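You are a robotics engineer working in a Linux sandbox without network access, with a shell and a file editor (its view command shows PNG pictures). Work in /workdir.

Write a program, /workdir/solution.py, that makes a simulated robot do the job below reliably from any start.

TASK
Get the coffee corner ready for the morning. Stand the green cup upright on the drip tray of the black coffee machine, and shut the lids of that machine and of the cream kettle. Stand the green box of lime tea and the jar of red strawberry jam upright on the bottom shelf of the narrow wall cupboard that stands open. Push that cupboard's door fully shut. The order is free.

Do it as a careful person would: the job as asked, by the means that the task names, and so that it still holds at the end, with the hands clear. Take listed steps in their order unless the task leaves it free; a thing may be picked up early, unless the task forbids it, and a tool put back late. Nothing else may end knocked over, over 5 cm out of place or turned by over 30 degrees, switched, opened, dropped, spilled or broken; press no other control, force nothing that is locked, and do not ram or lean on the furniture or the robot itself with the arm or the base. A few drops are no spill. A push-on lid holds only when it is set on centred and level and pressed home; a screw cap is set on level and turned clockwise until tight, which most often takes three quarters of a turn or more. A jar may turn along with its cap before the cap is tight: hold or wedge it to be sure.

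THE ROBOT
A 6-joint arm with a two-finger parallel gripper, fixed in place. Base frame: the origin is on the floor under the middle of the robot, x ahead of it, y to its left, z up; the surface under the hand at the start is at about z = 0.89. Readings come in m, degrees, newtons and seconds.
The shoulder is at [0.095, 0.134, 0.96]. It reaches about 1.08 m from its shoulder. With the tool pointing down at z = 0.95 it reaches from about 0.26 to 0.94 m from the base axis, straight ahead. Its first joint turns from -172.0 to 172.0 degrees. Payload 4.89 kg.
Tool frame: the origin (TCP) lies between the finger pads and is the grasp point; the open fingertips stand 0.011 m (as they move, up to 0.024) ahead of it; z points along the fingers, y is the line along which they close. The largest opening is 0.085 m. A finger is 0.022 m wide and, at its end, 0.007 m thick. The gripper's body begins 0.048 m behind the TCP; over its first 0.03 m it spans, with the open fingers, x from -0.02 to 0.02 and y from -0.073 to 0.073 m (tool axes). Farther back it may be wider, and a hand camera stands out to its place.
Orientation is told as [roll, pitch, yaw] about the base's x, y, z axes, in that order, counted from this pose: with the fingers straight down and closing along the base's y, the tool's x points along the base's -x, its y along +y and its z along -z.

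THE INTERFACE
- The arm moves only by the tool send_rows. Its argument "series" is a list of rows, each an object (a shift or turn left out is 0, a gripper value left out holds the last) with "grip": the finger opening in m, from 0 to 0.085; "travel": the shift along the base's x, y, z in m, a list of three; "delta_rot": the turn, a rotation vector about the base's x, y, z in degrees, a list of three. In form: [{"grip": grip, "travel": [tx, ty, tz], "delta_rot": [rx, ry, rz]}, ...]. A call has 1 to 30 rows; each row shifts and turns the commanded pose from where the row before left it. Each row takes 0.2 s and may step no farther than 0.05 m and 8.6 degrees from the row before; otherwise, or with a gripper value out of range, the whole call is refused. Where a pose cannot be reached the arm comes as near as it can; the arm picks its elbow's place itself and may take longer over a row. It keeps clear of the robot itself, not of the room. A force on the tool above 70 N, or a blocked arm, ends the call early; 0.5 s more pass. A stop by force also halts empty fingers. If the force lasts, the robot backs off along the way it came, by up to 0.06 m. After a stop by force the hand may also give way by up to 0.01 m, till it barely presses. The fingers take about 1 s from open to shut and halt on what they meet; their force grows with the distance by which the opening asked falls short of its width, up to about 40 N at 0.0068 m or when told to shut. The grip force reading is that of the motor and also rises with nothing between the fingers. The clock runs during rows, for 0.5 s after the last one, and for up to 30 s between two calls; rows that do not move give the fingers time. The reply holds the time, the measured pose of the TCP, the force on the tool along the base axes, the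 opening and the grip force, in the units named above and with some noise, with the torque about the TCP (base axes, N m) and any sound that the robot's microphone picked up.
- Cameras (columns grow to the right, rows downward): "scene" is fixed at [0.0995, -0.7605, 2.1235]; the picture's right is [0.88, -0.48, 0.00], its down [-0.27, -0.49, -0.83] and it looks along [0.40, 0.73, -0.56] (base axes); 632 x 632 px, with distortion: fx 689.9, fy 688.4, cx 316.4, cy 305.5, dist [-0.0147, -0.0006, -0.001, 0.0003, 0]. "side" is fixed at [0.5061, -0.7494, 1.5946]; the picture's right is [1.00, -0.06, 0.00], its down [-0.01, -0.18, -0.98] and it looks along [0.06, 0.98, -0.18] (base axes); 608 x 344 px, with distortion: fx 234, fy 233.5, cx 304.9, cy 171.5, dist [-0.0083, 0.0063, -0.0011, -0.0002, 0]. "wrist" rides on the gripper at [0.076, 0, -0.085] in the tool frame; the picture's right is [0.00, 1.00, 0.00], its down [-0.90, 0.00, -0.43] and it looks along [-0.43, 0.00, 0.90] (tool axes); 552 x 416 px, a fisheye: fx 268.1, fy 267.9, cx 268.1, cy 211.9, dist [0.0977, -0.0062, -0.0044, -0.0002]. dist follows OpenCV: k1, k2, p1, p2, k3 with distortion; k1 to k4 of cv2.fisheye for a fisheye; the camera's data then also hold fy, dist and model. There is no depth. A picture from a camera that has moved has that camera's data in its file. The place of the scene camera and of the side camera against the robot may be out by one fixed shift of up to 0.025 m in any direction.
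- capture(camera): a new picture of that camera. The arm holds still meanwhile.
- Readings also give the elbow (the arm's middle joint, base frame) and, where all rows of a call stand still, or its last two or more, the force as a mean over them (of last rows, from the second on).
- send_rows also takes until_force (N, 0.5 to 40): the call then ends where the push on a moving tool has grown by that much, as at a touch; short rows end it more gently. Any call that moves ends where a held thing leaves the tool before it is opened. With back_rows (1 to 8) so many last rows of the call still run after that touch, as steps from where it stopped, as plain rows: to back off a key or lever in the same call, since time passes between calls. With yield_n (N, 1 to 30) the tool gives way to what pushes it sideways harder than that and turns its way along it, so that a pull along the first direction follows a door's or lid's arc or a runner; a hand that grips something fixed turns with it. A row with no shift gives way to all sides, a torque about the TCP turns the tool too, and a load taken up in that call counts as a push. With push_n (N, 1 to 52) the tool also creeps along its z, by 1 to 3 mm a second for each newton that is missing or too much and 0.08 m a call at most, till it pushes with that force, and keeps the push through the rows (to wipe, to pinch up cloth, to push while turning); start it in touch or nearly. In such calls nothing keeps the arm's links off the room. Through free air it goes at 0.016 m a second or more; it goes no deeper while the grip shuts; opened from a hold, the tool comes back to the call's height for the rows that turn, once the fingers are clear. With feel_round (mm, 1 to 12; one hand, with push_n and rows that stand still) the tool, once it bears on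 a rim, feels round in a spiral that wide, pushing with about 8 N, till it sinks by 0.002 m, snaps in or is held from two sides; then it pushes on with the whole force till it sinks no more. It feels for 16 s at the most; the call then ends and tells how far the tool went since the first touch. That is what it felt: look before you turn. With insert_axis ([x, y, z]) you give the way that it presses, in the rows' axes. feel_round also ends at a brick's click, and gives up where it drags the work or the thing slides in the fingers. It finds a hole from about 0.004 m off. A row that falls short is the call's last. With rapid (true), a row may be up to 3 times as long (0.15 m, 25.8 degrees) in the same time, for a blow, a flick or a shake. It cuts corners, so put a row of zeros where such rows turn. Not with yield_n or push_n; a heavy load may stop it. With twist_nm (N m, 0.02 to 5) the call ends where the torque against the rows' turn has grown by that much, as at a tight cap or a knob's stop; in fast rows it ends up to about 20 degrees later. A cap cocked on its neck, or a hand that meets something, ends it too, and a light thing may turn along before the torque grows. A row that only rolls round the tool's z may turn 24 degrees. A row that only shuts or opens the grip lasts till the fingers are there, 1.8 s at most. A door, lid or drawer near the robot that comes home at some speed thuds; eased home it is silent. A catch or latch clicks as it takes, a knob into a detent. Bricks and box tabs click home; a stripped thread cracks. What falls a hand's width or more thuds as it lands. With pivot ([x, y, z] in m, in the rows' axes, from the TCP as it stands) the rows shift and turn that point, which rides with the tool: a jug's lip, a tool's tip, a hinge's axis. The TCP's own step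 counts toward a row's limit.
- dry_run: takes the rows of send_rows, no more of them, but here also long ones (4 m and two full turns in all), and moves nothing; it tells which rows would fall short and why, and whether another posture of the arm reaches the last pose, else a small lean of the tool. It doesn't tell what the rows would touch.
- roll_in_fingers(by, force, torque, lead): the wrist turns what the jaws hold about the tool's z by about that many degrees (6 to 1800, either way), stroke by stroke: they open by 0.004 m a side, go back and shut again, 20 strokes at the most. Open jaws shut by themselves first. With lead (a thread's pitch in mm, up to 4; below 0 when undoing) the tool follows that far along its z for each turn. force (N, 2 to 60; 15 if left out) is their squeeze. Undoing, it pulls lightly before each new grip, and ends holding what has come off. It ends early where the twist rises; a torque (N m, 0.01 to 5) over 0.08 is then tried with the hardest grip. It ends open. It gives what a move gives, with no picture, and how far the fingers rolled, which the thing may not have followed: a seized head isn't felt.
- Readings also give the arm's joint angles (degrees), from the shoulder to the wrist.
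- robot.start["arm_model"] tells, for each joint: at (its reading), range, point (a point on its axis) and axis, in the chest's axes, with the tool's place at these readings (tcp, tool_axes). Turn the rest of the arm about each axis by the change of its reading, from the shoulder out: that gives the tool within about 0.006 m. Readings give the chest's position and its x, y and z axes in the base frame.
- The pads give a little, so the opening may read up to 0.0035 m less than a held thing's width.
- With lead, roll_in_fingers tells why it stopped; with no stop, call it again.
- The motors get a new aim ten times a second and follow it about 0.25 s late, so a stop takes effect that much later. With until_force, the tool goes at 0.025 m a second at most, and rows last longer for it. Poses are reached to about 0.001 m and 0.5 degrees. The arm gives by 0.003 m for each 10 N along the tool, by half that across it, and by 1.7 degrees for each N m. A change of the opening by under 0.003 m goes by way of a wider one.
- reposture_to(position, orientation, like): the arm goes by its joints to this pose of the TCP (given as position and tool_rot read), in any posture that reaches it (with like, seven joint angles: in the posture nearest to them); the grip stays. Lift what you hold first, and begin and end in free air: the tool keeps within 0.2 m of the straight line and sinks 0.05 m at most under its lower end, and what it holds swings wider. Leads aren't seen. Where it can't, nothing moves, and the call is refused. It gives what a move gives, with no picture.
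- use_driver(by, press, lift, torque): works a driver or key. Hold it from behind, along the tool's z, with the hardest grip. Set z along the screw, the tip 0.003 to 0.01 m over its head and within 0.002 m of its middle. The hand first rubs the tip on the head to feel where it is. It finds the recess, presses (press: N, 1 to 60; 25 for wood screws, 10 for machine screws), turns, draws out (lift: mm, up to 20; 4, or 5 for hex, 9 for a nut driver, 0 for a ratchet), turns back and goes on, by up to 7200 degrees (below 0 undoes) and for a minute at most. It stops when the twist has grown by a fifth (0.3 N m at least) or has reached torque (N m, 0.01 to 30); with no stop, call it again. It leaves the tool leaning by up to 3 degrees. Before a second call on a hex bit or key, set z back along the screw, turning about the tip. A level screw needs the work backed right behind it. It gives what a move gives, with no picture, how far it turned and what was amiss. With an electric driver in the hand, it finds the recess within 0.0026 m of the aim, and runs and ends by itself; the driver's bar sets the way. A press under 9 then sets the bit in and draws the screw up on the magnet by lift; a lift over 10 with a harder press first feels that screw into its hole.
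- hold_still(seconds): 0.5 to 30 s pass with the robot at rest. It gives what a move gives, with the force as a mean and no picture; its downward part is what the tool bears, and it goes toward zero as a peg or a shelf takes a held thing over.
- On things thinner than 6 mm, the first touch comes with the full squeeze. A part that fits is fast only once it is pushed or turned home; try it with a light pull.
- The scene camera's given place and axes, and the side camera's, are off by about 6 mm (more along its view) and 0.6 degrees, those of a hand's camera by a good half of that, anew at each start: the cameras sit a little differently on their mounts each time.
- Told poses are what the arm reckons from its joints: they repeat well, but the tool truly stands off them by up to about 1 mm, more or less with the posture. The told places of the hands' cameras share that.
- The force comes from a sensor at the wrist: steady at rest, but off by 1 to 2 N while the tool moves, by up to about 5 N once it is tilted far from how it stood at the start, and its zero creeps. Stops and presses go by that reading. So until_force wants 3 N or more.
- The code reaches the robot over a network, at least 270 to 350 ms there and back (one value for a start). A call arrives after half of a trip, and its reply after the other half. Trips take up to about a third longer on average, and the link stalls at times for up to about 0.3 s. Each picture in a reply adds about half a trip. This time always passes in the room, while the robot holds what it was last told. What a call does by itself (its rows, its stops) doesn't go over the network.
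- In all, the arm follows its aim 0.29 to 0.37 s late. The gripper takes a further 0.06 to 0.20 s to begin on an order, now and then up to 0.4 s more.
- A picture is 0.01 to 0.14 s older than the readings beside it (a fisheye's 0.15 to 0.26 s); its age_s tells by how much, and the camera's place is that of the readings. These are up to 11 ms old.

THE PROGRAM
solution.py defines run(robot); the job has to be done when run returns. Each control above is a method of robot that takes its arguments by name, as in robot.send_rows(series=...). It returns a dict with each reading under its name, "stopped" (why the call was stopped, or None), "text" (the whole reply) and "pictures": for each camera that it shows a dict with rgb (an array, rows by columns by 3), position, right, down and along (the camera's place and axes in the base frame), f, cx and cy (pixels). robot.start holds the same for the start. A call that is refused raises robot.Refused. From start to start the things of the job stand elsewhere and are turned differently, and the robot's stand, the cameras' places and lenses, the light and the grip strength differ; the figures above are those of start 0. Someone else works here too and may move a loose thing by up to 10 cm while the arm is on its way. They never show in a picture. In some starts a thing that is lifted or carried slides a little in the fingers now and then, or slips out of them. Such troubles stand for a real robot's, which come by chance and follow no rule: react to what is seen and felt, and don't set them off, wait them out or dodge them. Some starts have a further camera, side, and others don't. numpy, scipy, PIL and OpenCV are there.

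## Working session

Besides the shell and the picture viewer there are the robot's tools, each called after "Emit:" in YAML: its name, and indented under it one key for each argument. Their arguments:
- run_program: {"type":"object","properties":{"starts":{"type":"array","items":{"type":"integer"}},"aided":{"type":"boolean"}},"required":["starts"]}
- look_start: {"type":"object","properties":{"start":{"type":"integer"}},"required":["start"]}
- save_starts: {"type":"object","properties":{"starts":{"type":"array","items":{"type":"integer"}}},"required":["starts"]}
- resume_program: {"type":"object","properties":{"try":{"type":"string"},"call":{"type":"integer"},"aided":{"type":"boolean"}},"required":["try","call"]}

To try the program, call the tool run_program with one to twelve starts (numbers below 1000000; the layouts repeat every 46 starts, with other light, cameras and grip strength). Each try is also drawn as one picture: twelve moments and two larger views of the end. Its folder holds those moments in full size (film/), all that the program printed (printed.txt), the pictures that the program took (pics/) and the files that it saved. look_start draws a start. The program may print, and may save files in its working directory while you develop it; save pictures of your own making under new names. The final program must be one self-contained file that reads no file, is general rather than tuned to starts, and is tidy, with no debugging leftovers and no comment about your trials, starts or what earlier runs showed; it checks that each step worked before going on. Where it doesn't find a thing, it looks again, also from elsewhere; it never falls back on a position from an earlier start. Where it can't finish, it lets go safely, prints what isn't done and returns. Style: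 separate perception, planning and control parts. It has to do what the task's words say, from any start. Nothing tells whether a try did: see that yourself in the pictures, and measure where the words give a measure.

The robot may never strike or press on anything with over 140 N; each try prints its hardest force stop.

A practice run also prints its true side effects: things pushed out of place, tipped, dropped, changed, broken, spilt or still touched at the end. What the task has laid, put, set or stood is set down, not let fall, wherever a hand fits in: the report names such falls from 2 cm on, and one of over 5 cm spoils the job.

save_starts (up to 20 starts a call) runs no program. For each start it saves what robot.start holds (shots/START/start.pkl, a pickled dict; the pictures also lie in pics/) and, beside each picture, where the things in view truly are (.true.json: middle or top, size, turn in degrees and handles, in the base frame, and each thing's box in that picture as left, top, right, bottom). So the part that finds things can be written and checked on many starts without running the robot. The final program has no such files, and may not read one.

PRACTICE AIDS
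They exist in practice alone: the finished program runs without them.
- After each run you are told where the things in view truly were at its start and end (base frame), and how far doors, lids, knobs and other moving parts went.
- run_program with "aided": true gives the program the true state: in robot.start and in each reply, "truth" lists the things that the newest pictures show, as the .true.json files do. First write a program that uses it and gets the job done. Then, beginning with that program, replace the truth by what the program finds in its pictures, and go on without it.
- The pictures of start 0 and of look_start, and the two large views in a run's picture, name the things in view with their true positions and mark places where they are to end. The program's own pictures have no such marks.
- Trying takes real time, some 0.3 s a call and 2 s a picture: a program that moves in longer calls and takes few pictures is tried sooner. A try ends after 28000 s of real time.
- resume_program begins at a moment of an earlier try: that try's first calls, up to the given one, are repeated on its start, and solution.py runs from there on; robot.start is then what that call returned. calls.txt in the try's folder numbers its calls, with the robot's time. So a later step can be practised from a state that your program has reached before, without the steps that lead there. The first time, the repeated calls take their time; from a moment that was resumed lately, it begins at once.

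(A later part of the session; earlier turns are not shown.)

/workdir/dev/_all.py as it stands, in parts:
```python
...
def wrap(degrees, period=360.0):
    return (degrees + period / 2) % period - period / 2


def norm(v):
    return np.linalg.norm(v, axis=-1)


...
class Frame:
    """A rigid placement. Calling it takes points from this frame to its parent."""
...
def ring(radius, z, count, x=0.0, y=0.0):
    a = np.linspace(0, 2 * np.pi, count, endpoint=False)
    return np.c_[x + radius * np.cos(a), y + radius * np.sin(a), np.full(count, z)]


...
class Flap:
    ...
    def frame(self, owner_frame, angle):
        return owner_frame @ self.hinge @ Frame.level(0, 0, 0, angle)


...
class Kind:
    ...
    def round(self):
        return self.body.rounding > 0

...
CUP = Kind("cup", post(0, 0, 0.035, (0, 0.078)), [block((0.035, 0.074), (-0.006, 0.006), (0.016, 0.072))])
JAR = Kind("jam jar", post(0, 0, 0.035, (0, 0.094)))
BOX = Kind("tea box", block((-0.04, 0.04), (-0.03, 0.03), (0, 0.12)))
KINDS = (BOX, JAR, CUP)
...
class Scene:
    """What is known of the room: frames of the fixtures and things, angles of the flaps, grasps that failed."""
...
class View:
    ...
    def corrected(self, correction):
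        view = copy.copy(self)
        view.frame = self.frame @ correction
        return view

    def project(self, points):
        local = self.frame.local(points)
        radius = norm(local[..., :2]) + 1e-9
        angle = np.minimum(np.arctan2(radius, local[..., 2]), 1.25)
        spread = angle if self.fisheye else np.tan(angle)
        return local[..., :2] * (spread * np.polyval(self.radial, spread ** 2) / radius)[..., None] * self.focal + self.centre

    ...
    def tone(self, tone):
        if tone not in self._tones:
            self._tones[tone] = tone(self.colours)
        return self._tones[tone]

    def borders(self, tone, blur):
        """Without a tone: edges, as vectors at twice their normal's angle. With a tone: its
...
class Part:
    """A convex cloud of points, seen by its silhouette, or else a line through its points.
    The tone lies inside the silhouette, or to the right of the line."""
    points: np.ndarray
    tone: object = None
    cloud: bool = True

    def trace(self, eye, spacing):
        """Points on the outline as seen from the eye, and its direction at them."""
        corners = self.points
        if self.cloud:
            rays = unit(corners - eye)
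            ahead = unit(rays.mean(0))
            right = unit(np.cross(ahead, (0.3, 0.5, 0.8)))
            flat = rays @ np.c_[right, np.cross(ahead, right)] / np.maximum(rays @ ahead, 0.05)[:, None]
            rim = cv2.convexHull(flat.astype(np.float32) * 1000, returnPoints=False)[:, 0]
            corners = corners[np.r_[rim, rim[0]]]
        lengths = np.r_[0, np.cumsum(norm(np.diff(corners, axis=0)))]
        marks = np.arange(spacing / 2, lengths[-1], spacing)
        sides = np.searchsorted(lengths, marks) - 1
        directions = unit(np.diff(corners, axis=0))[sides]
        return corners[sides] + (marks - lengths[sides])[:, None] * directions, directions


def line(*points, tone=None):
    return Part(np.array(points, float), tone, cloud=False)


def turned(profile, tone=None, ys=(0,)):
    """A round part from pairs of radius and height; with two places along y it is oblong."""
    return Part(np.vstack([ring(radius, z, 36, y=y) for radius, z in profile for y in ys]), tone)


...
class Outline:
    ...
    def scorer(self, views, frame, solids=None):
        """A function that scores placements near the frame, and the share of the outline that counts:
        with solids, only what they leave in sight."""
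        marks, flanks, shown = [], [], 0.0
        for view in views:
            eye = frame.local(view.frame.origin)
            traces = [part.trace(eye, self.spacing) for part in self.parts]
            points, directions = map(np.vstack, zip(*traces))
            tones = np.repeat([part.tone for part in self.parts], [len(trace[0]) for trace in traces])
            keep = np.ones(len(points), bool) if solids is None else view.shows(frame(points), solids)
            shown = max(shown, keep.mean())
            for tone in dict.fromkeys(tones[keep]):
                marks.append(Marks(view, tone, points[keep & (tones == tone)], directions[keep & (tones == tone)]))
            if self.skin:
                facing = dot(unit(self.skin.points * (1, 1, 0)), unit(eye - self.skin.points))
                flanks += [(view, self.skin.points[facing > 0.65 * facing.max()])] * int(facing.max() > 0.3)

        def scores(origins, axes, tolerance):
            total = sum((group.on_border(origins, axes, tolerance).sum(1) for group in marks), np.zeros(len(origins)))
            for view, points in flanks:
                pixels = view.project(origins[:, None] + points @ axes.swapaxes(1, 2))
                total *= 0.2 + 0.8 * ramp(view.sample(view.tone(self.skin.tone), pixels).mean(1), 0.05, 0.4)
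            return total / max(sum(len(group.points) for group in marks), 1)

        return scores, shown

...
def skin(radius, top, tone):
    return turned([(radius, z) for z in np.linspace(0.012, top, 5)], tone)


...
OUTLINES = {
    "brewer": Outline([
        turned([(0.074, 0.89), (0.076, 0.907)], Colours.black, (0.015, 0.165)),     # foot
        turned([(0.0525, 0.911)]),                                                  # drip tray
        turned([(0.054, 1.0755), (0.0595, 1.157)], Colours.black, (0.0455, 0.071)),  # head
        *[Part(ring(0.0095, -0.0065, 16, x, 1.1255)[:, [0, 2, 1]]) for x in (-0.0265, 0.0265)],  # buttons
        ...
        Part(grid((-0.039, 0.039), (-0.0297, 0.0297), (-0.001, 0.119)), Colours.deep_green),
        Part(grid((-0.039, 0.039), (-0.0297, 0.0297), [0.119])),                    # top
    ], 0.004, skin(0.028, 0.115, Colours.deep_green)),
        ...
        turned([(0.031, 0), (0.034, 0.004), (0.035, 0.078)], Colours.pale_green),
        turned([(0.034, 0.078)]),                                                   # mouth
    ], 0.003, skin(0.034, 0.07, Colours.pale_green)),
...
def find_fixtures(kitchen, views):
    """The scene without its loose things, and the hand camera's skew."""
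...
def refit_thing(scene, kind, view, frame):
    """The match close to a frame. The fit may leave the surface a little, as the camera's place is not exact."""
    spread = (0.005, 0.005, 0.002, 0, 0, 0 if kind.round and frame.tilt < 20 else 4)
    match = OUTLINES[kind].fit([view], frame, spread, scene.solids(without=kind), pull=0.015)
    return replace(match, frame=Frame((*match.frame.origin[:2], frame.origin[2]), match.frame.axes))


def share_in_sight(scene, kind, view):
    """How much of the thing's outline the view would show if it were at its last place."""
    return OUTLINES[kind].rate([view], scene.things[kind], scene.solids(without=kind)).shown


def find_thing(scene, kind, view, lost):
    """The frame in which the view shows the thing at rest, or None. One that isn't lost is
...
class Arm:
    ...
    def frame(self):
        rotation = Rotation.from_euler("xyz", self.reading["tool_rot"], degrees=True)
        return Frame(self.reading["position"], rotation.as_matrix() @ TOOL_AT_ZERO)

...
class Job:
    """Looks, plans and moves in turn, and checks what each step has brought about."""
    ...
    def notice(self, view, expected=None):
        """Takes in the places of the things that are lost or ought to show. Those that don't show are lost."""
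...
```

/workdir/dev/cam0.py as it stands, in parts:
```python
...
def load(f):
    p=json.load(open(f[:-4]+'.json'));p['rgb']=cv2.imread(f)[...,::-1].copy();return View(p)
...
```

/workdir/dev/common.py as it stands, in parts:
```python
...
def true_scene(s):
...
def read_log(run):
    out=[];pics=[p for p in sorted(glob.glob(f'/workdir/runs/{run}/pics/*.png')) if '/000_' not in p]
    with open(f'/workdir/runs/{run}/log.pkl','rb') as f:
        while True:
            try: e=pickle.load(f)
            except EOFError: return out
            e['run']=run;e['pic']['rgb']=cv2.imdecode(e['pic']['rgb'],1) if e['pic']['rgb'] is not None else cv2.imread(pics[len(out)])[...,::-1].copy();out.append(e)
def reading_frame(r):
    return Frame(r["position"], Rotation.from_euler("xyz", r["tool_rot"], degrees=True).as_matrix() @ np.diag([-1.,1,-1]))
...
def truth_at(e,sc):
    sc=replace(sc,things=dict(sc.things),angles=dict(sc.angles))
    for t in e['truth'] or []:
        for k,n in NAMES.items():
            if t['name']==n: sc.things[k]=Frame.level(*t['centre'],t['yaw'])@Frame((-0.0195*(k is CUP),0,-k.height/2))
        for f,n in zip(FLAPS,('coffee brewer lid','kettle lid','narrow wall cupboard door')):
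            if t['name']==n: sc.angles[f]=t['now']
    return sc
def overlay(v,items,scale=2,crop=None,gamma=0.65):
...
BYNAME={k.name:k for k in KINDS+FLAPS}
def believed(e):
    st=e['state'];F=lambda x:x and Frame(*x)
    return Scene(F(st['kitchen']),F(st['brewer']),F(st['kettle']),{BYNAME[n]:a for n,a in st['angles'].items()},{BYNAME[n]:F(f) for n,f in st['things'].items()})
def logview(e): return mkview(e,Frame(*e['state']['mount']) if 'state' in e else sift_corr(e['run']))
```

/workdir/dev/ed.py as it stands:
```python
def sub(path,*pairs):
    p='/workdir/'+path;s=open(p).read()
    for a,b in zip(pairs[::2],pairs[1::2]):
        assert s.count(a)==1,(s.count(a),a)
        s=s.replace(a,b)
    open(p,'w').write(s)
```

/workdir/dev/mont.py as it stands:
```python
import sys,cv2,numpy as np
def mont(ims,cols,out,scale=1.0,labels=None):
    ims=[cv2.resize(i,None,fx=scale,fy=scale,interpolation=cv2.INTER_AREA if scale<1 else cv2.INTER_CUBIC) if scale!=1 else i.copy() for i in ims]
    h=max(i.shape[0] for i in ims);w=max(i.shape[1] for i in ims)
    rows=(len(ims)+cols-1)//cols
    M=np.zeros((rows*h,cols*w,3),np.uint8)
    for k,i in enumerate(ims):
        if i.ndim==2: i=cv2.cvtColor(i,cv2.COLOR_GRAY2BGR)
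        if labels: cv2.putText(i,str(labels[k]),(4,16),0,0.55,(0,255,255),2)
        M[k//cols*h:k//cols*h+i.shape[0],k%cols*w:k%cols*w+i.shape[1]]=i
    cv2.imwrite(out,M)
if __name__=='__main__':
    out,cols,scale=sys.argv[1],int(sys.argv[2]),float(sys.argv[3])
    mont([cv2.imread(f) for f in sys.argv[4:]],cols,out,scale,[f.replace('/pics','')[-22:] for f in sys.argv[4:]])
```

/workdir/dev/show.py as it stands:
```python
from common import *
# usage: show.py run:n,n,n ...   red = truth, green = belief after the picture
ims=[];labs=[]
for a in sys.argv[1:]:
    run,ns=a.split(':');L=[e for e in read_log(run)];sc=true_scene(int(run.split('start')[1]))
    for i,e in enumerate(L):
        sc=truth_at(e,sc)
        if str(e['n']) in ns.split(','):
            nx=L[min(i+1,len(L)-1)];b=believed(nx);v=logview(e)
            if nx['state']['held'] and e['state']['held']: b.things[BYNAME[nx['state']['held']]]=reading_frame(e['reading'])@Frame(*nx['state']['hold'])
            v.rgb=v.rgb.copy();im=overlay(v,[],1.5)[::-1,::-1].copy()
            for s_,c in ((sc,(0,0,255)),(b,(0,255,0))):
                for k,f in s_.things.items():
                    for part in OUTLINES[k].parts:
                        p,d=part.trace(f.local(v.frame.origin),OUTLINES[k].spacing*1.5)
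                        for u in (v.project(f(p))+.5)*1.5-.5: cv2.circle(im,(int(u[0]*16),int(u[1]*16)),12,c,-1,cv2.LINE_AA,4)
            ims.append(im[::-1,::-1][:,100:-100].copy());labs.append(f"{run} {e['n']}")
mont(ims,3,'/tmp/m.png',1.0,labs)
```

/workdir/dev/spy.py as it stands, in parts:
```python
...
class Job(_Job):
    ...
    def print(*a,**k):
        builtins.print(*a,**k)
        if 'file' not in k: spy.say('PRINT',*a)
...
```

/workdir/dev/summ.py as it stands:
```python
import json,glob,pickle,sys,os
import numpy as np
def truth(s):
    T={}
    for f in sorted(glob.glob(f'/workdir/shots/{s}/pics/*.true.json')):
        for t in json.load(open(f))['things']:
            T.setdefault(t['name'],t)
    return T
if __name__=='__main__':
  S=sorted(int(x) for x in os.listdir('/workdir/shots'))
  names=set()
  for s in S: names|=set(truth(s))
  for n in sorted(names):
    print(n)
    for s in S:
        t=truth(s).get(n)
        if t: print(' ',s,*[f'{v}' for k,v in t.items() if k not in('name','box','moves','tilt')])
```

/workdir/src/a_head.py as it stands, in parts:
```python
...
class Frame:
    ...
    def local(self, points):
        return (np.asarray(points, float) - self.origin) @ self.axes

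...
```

```bash
cd /workdir; for s in 55 62; do grep -B9 "not where they were" runs/008_start$s/calls.log | grep -v "r K=" | cut -c1-150; done; for s in 0 55 60 66; do echo == $s; grep -B1 BIGERR runs/008_start$s/calls.log | grep -v "^--" | cut -c1-170 | head -8; done
```

```text
  #80 capture wrist set_down
   NOTICE box [ 0.034 -0.294  0.92 ] y-140 LYING e39/86d BIGERR | jar [-0.144  0.091  1.497] y-18 e1 | cup [-0.302  0.022  0.912] y29 e2/-5d 0.6s
  #82 capture wrist inspect>inspect
   NOTICE box [ 0.034 -0.294  0.92 ] y-140 LYING e39/86d BIGERR | jar [-0.144  0.091  1.497] y-18 e1 | cup [-0.3    0.021  0.912] y33 e4/-1d 0.6s
PLAN tea box h130 p125 [-0.07 -0.19  0.89] room 12 cpu 52
  #84 capture wrist pick_up>approach
   NOTICE box [-0.027 -0.235  0.89 ] y136 e3/1d | jar [-0.144  0.091  1.497] y-18 e1 | cup [-0.3    0.021  0.912] y33 e4/-1d 1.2s
PRINT Could not pick up the tea box: things are not where they were.
  #110 capture wrist pick_up>approach
   NOTICE box [-0.07  -0.089  0.89 ] y120 e1/-0d | jar [-0.146  0.091  1.497] y62 e1 | cup [-0.294  0.019  0.912] y14 e8/-9d 2.1s
  #112 capture wrist pick_up>approach
   NOTICE box [-0.076 -0.092  0.89 ] y131 e6/11d | jar [-0.146  0.091  1.497] y62 e1 | cup [-0.296  0.021  0.912] y10 e7/-13d 2.6s
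  #114 capture wrist pick_up>approach
   NOTICE box [-0.068 -0.089  0.89 ] y115 e2/-5d | jar [-0.146  0.091  1.497] y62 e1 | cup [-0.295  0.021  0.912] y-14 e14/-37d BIGERR 2.6s
PRINT Could not pick up the tea box: things are not where they were.
--
  #121 capture wrist pick_up>approach
   NOTICE box [-0.071 -0.089  0.89 ] y120 e1/-0d | jar [-0.146  0.091  1.497] y62 e1 | cup [-0.296  0.02   0.912] y14 e6/-9d 2.5s
  #123 capture wrist pick_up>approach
   NOTICE box [-0.076 -0.091  0.89 ] y131 e6/11d | jar [-0.146  0.091  1.497] y62 e1 | cup [-0.297  0.021  0.912] y10 e6/-13d 2.3s
  #125 capture wrist pick_up>approach
   NOTICE box [-0.068 -0.089  0.89 ] y116 e2/-4d | jar [-0.146  0.091  1.497] y62 e1 | cup [-0.296  0.021  0.912] y-14 e13/-37d BIGERR 2.6s
PRINT Could not pick up the tea box: things are not where they were.
== 0
  #14 capture wrist survey>survey
   NOTICE box [-0.228 -0.232  0.89 ] y37 e1/0d | jar [-0.355 -0.121  0.89 ] y45 e1 | cup [-0.503 -0.087  0.925] y118 LYING e22/-144d BIGERR 8.6s
  #26 capture wrist shut>inspect>inspect
   NOTICE box [-0.228 -0.232  0.89 ] y37 e1/0d | jar [-0.355 -0.121  0.89 ] y45 e1 | cup [-0.503 -0.087  0.925] y118 LYING e22/-144d BIGERR 0.1s
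  #36 capture wrist shut>inspect>inspect
   NOTICE box [-0.228 -0.232  0.89 ] y37 e1/0d | jar [-0.355 -0.121  0.89 ] y45 e1 | cup [-0.503 -0.087  0.925] y118 LYING e22/-144d BIGERR 0.1s
  #38 capture wrist inspect>inspect
   NOTICE box [-0.228 -0.231  0.89 ] y37 e1/0d | jar [-0.355 -0.12   0.89 ] y45 e1 | cup [-0.504 -0.086  0.925] y117 LYING e22/-145d BIGERR 2.9s
== 55
  #14 capture wrist survey>survey
   NOTICE box [ 0.034 -0.294  0.92 ] y-140 LYING e39/86d BIGERR | jar [-0.417 -0.202  0.89 ] y45 e13 BIGERR | cup [-0.507 -0.064  0.89 ] y45 e6/-1d 8.3s
  #26 capture wrist shut>inspect>inspect
   NOTICE box [ 0.034 -0.294  0.92 ] y-140 LYING e39/86d BIGERR | jar [-0.417 -0.202  0.89 ] y45 e13 BIGERR | cup [-0.507 -0.064  0.89 ] y45 e6/-1d 0.1s
  #36 capture wrist shut>inspect>inspect
   NOTICE box [ 0.034 -0.294  0.92 ] y-140 LYING e39/86d BIGERR | jar [-0.417 -0.202  0.89 ] y45 e13 BIGERR | cup [-0.507 -0.064  0.89 ] y45 e6/-1d 0.1s
  #38 capture wrist inspect>inspect
   NOTICE box [ 0.034 -0.294  0.92 ] y-140 LYING e39/86d BIGERR | jar [-0.417 -0.201  0.89 ] y45 e13 BIGERR | cup [-0.507 -0.062  0.89 ] y41 e6/-5d 1.1s
== 60
  #17 capture wrist survey>survey
   NOTICE box [-0.073 -0.177  0.89 ] y101 e0/0d | jar [-0.325 -0.162  0.89 ] y-0 e1 | cup [-0.466 -0.074  0.89 ] y-52 e39/167d BIGERR 9.6s
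  #29 capture wrist shut>inspect>inspect
   NOTICE box [-0.073 -0.177  0.89 ] y101 e0/0d | jar [-0.325 -0.162  0.89 ] y-0 e1 | cup [-0.466 -0.074  0.89 ] y-52 e39/167d BIGERR 0.1s
  #39 capture wrist shut>inspect>inspect
   NOTICE box [-0.073 -0.177  0.89 ] y101 e0/0d | jar [-0.325 -0.162  0.89 ] y-0 e1 | cup [-0.466 -0.074  0.89 ] y-52 e39/167d BIGERR 0.2s
  #41 capture wrist inspect>inspect
   NOTICE box [-0.072 -0.176  0.89 ] y101 e1/0d | jar [-0.326 -0.162  0.89 ] y-0 e0 | cup [-0.467 -0.074  0.89 ] y-52 e39/167d BIGERR 2.6s
== 66
  #129 capture wrist pick_up>approach
   NOTICE box [-0.119 -0.19   0.89 ] y60 e2/-0d | jar [-0.144  0.092  1.497] y10 e2 | cup [-0.294  0.008  0.912] y37 e16/7d BIGERR 1.5s
  #131 capture wrist pick_up>approach
   NOTICE box [-0.114 -0.195  0.89 ] y47 e7/-13d | jar [-0.144  0.092  1.497] y10 e2 | cup [-0.294  0.01   0.912] y37 e14/7d BIGERR 1.9s
  #133 capture wrist pick_up>approach
   NOTICE box [-0.119 -0.19   0.89 ] y59 e1/-1d | jar [-0.144  0.092  1.497] y10 e2 | cup [-0.294  0.01   0.912] y37 e14/7d BIGERR 1.7s
  #149 capture wrist set_down
   NOTICE box [-0.278  0.102  1.497] y82 e8/-9d | jar [-0.143  0.093  1.497] y10 e2 | cup [-0.294  0.01   0.912] y37 e14/7d BIGERR 1.7s
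```

```bash
cd /workdir; python3 dev/show.py 008_start55:38 008_start0:38 008_start60:41 008_start62:112,114 008_start66:131
```

```text
(no output)
```

View /tmp/m.png

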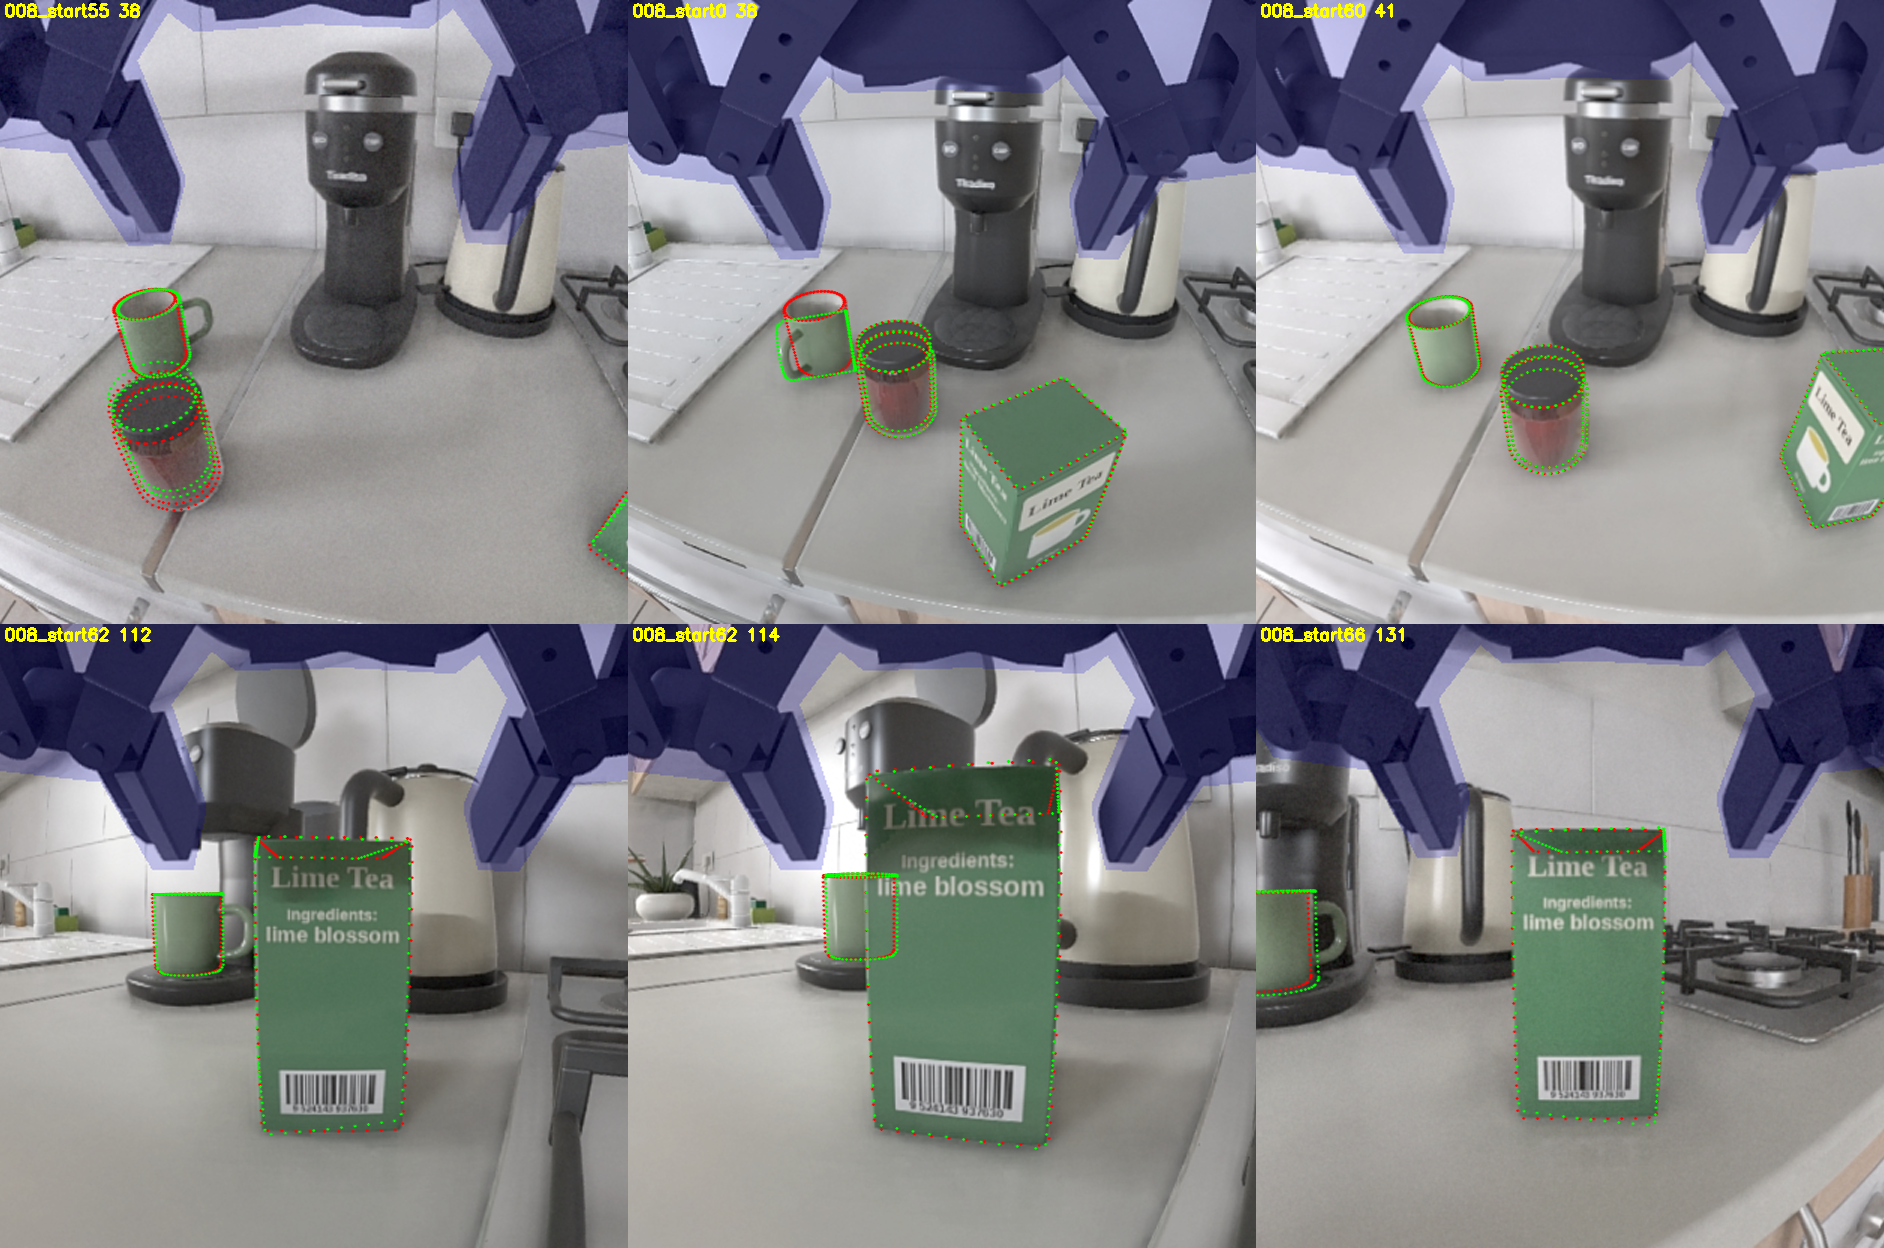

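```bash
cd /workdir/dev; python3 - <<'E'
from ed import sub
sub('src/c2_fit.py',
'''    The tone lies inside the silhouette, or to the right of the line."""
    points: np.ndarray
    tone: object = None
    cloud: bool = True
''','''    The tone lies inside the silhouette, or to the right of the line. A top shows only from above."""
    points: np.ndarray
    tone: object = None
    cloud: bool = True
    top: bool = False
''',
'''            traces = [part.trace(eye, self.spacing) for part in self.parts]
''','''            parts = [part for part in self.parts if not part.top or eye[2] > part.points[0, 2] + 0.015]
            traces = [part.trace(eye, self.spacing) for part in parts]
''','np.repeat([part.tone for part in self.parts]','np.repeat([part.tone for part in parts]')
sub('src/c3_models.py','''[0.119])),                    # top''','''[0.119]), top=True),''',
'''turned([(0.034, 0.078)]),                                                   # mouth''','''Part(ring(0.034, 0.078, 36), top=True),''')
E
cd ..; cat > dev/t_replay.py <<'E'
from common import *
import _all
args=[a for a in sys.argv[1:] if len(a)>1];half=[int(a) for a in sys.argv[1:] if len(a)==1]
runs=sorted(os.path.basename(r) for a in args or [os.environ.get('RUNS','00[78]_*')] for r in glob.glob('runs/'+a))
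def err(k,f,t):
    d=norm(f((0,0,k.height/2))-t((0,0,k.height/2)))*1000
    return d,(0 if k is JAR else abs(wrap(f.yaw-t.yaw,180 if k is BOX else 360))) if f.tilt<20 else 999
for i,run in enumerate(runs):
    if half and i%2!=half[0]: continue
    L=read_log(run);T=true_scene(int(run.split('start')[1]))
    S=[e for e in L if e['tag']=='survey>survey' and e['cam']=='wrist'];c=f'/tmp/fx_{run}.pkl'
    if not os.path.exists(c):
        sc,skew=find_fixtures(believed(S[0]).kitchen,[logview(e) for e in S]);pickle.dump([(f.origin,f.axes) for f in(sc.kitchen,sc.brewer,sc.kettle,skew)],open(c,'wb'))
    *fr,skew=[Frame(*x) for x in pickle.load(open(c,'rb'))]
    job=Job.__new__(Job);job.scene=Scene(*fr,angles=dict(T.angles));job.lost=set(KINDS);job.held=None;E={k:[] for k in KINDS};msgs=[]
    plans=[(int(l.split()[0][1:]),p) for p in [None] for l in []]
    exp={};cur=None
    for l in open(f'runs/{run}/calls.log'):
        if l.startswith('PLAN'): cur=[k for k in KINDS if k.name in l][0]
        if ' capture ' in l: exp[int(l.split()[0][1:])]=cur
    prev=None
    for e in S[:2]+[e for e in L if e['n']>S[-1]['n']]:
        T=truth_at(e,T)
        if e['state']['held']: prev=BYNAME[e['state']['held']];continue
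        if e not in S[:2] if False else e['n']>S[-1]['n']:
            b=believed(e);job.scene.angles=b.angles
            if prev: job.scene.things[prev]=b.things[prev];prev=None
        v=logview(e)
        if run<'009' or e['n']<=S[-1]['n']: v=v.corrected(skew)
        x=exp[e['n']] if 'approach' in e['tag'] or 'set_down' in e['tag'] else None
        job.notice(v,x)
        for k in KINDS:
            if k in job.lost: msgs.append(f"{e['n']}:{k.name[-3:]} lost");continue
            d,a=err(k,job.scene.things[k],T.things[k]);E[k].append((d,a,k is x and 'appr' in e['tag']))
            if (d>8 or a>(7 if k is BOX else 25)) and (len(E[k])<2 or E[k][-2][:2]!=(d,a)): msgs.append(f"{e['n']}:{k.name[-3:]}{'*'*(k is x)} {d:.0f}/{a:.0f}")
    print(run,' '.join(f"{k.name[-3:]} {np.median(np.array(E[k])[:,0]):.1f} appr {max([x[0] for x in E[k] if x[2]]+[0]):.0f}/{max([x[1] for x in E[k] if x[2]]+[0]):.0f}" for k in KINDS),'|',', '.join(msgs),flush=True)
E
python3 dev/common.py; time bash dev/par.sh dev/t_replay.py
```

```text
007_start0 box 1.9 appr 4/2 jar 2.2 appr 5/0 cup 0.8 appr 2/3 | 
008_start0 box 1.2 appr 1/1 jar 1.4 appr 3/0 cup 1.4 appr 5/3 | 93:cup 2/76
008_start52 box 2.1 appr 5/1 jar 1.9 appr 3/0 cup 2.2 appr 3/4 | 
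008_start57 box 6.1 appr 5/1 jar 2.5 appr 4/0 cup 1.9 appr 11/11 | 4:cup 10/1, 43:cup lost, 59:cup lost, 67:cup 8/1, 90:cup* 9/1, 92:cup* 11/1
008_start60 box 3.4 appr 2/1 jar 0.5 appr 3/0 cup 2.0 appr 1/109 | 5:cup 3/167, 99:cup* 1/109
008_start66 box 1.9 appr 2/1 jar 2.9 appr 2/0 cup 1.5 appr 2/1 | 4:box 9/2, 4:jar 10/0, 129:cup 16/7, 131:cup 15/7
007_start19 box 4.3 appr 2/2 jar 3.1 appr 4/0 cup 2.0 appr 2/3 | 
008_start48 box 3.2 appr 10/11 jar 1.9 appr 4/0 cup 1.9 appr 6/9 | 113:box* 9/0, 115:box* 10/0, 117:box* 8/11
008_start55 box 0.7 appr 3/1 jar 0.8 appr 4/0 cup 2.5 appr 2/5 | 4:box 43/999
008_start58 box 5.3 appr 2/1 jar 1.9 appr 4/0 cup 1.6 appr 3/0 | 7:jar 8/0
008_start62 box 2.6 appr 3/1 jar 2.0 appr 3/0 cup 1.2 appr 2/1 | 114:cup 1/37, 125:cup 1/37
008_start76 box 2.0 appr 3/1 jar 1.9 appr 3/0 cup 1.1 appr 3/8 | 40:cup 9/0
real	5m24.560s
user	10m33.669s
sys	0m3.017s
```

```bash
cd /workdir; cat > dev/show2.py <<'E'
from common import *
# like show.py, but refits from the truth with the present code (green) and the skew
ims=[];labs=[]
for a in sys.argv[1:]:
    run,ns=a.split(':');L=read_log(run);T=true_scene(int(run.split('start')[1]))
    skew=Frame(*pickle.load(open(f'/tmp/fx_{run}.pkl','rb'))[3]) if run<'009' else Frame()
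    for i,e in enumerate(L):
        T=truth_at(e,T)
        if str(e['n']) in ns.split(','):
            v=logview(e).corrected(skew);b=replace(T,things={k:find_thing(T,k,v,False) for k in KINDS if share_in_sight(T,k,v)>0.5})
            im=overlay(v,[],1.5)[::-1,::-1].copy()
            for k,f in b.things.items(): print(run,e['n'],k.name,f and (reading_frame(e['reading']).axes.T@(f.origin-T.things[k].origin)*1000).round(),f and round(wrap(f.yaw-T.things[k].yaw)),round(refit_thing(T,k,v,T.things[k]).merit,2))
            for s_,c in ((T,(0,0,255)),(b,(0,255,0))):
                for k,f in s_.things.items():
                    for part in OUTLINES[k].parts if f else ():
                        p,d=part.trace(f.local(v.frame.origin),OUTLINES[k].spacing*1.5)
                        for u in (v.project(f(p))+.5)*1.5-.5: cv2.circle(im,(int(u[0]*16),int(u[1]*16)),12,c,-1,cv2.LINE_AA,4)
            ims.append(im[::-1,::-1][:,100:-100].copy());labs.append(f"{run} {e['n']}")
mont(ims,3,'/tmp/m.png',1.0,labs)
E
python3 dev/show2.py 008_start57:43,92 008_start60:99 008_start48:115,117 008_start0:93
```

```text
008_start57 43 tea box [-1.  1.  2.] 0 0.86
008_start57 43 cup None None 0.23
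008_start57 92 cup [-2.  1.  3.] 0 0.65
008_start60 99 cup [-1. -0.  1.] -4 0.67
008_start48 115 tea box [-4.  0.  7.] 0 0.59
008_start48 115 cup [ 1. -2. -1.] -8 0.41
008_start48 117 tea box [-4. -1.  7.] -2 0.68
008_start48 117 cup [ 0. -2. -0.] -8 0.61
008_start0 93 tea box [-0.  0.  0.] 0 0.72
008_start0 93 cup [ 0. -2. -0.] -76 0.51
```

View /tmp/m.png

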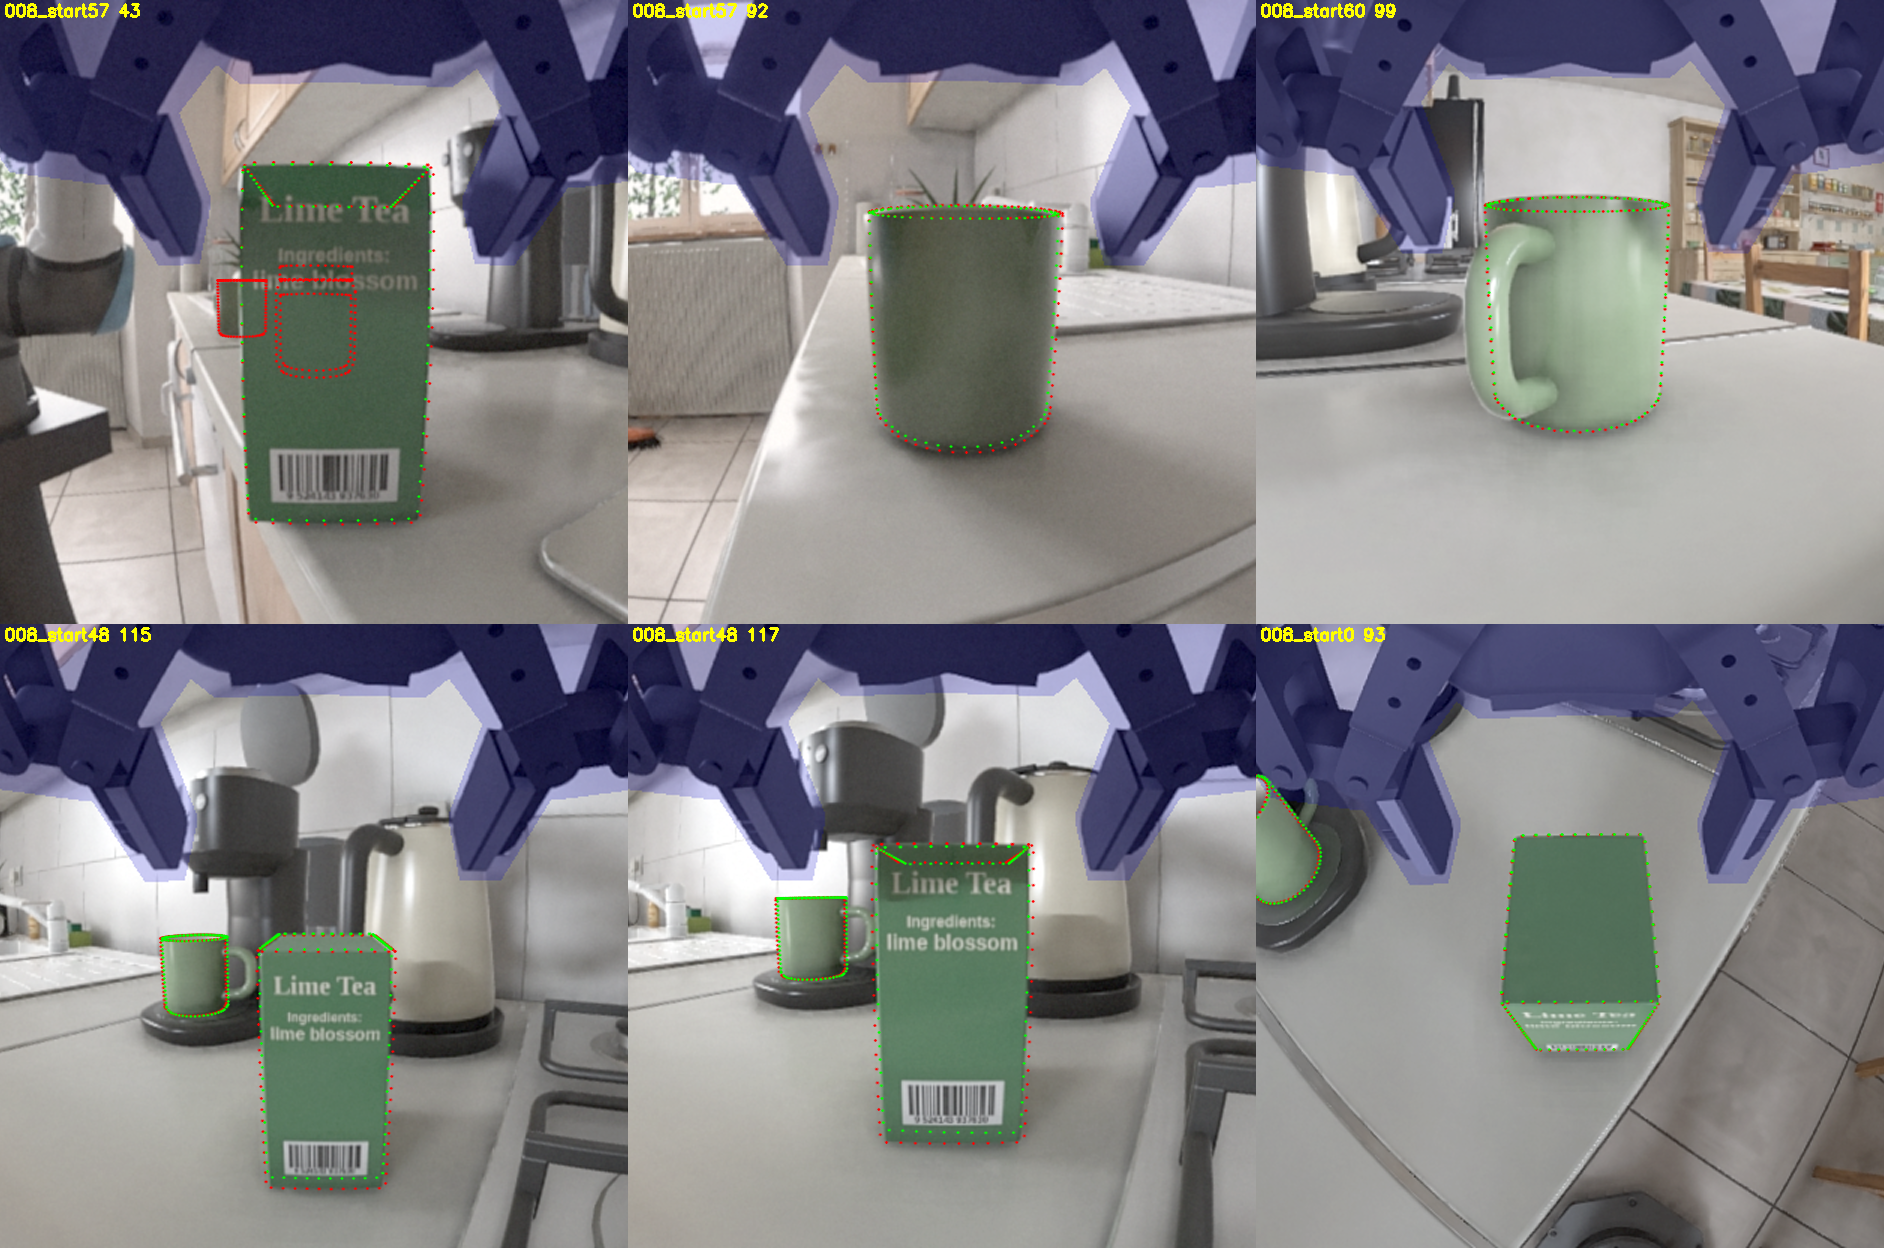

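```bash
cd /workdir; cat > dev/t1.py <<'E'
from common import *
ims=[]
for run,n,k in (('008_start48',115,BOX),('008_start48',117,BOX),('008_start57',90,CUP)):
    e=[e for e in read_log(run) if e['n']==n][0];v=logview(e)
    t=v.tone(OUTLINES[k].skin.tone);ed=norm(v.borders(None,1))
    c=v.colours;sl=np.s_[30:330,170:370]
    print(run,n,[ (round(float(c.green[r,270]),2),round(float(c.warm[r,270]),2),round(float(c.light[r,270]),2)) for r in (60,100,140,180)])
    ims.append(np.hstack([x[sl][::-1,::-1] for x in (v.rgb[...,::-1],np.dstack([t*255]*3).astype(np.uint8),np.dstack([np.clip(ed,0,1)*255]*3).astype(np.uint8))]))
cv2.imwrite('/tmp/m.png',np.hstack(ims))
E
python3 dev/t1.py
```

```text
008_start48 115 [(-0.02, -0.09, 0.49), (0.75, -0.19, 0.65), (0.21, -0.04, 1.0), (0.78, -0.2, 0.63)]
008_start48 117 [(0.07, -0.05, 0.78), (-0.03, -0.11, 0.8), (0.72, -0.2, 0.68), (0.81, -0.2, 0.65)]
008_start57 90 [(0.02, -0.02, 0.96), (0.06, 0.04, 0.43), (0.29, 0.06, 0.47), (0.31, 0.09, 0.48)]
```

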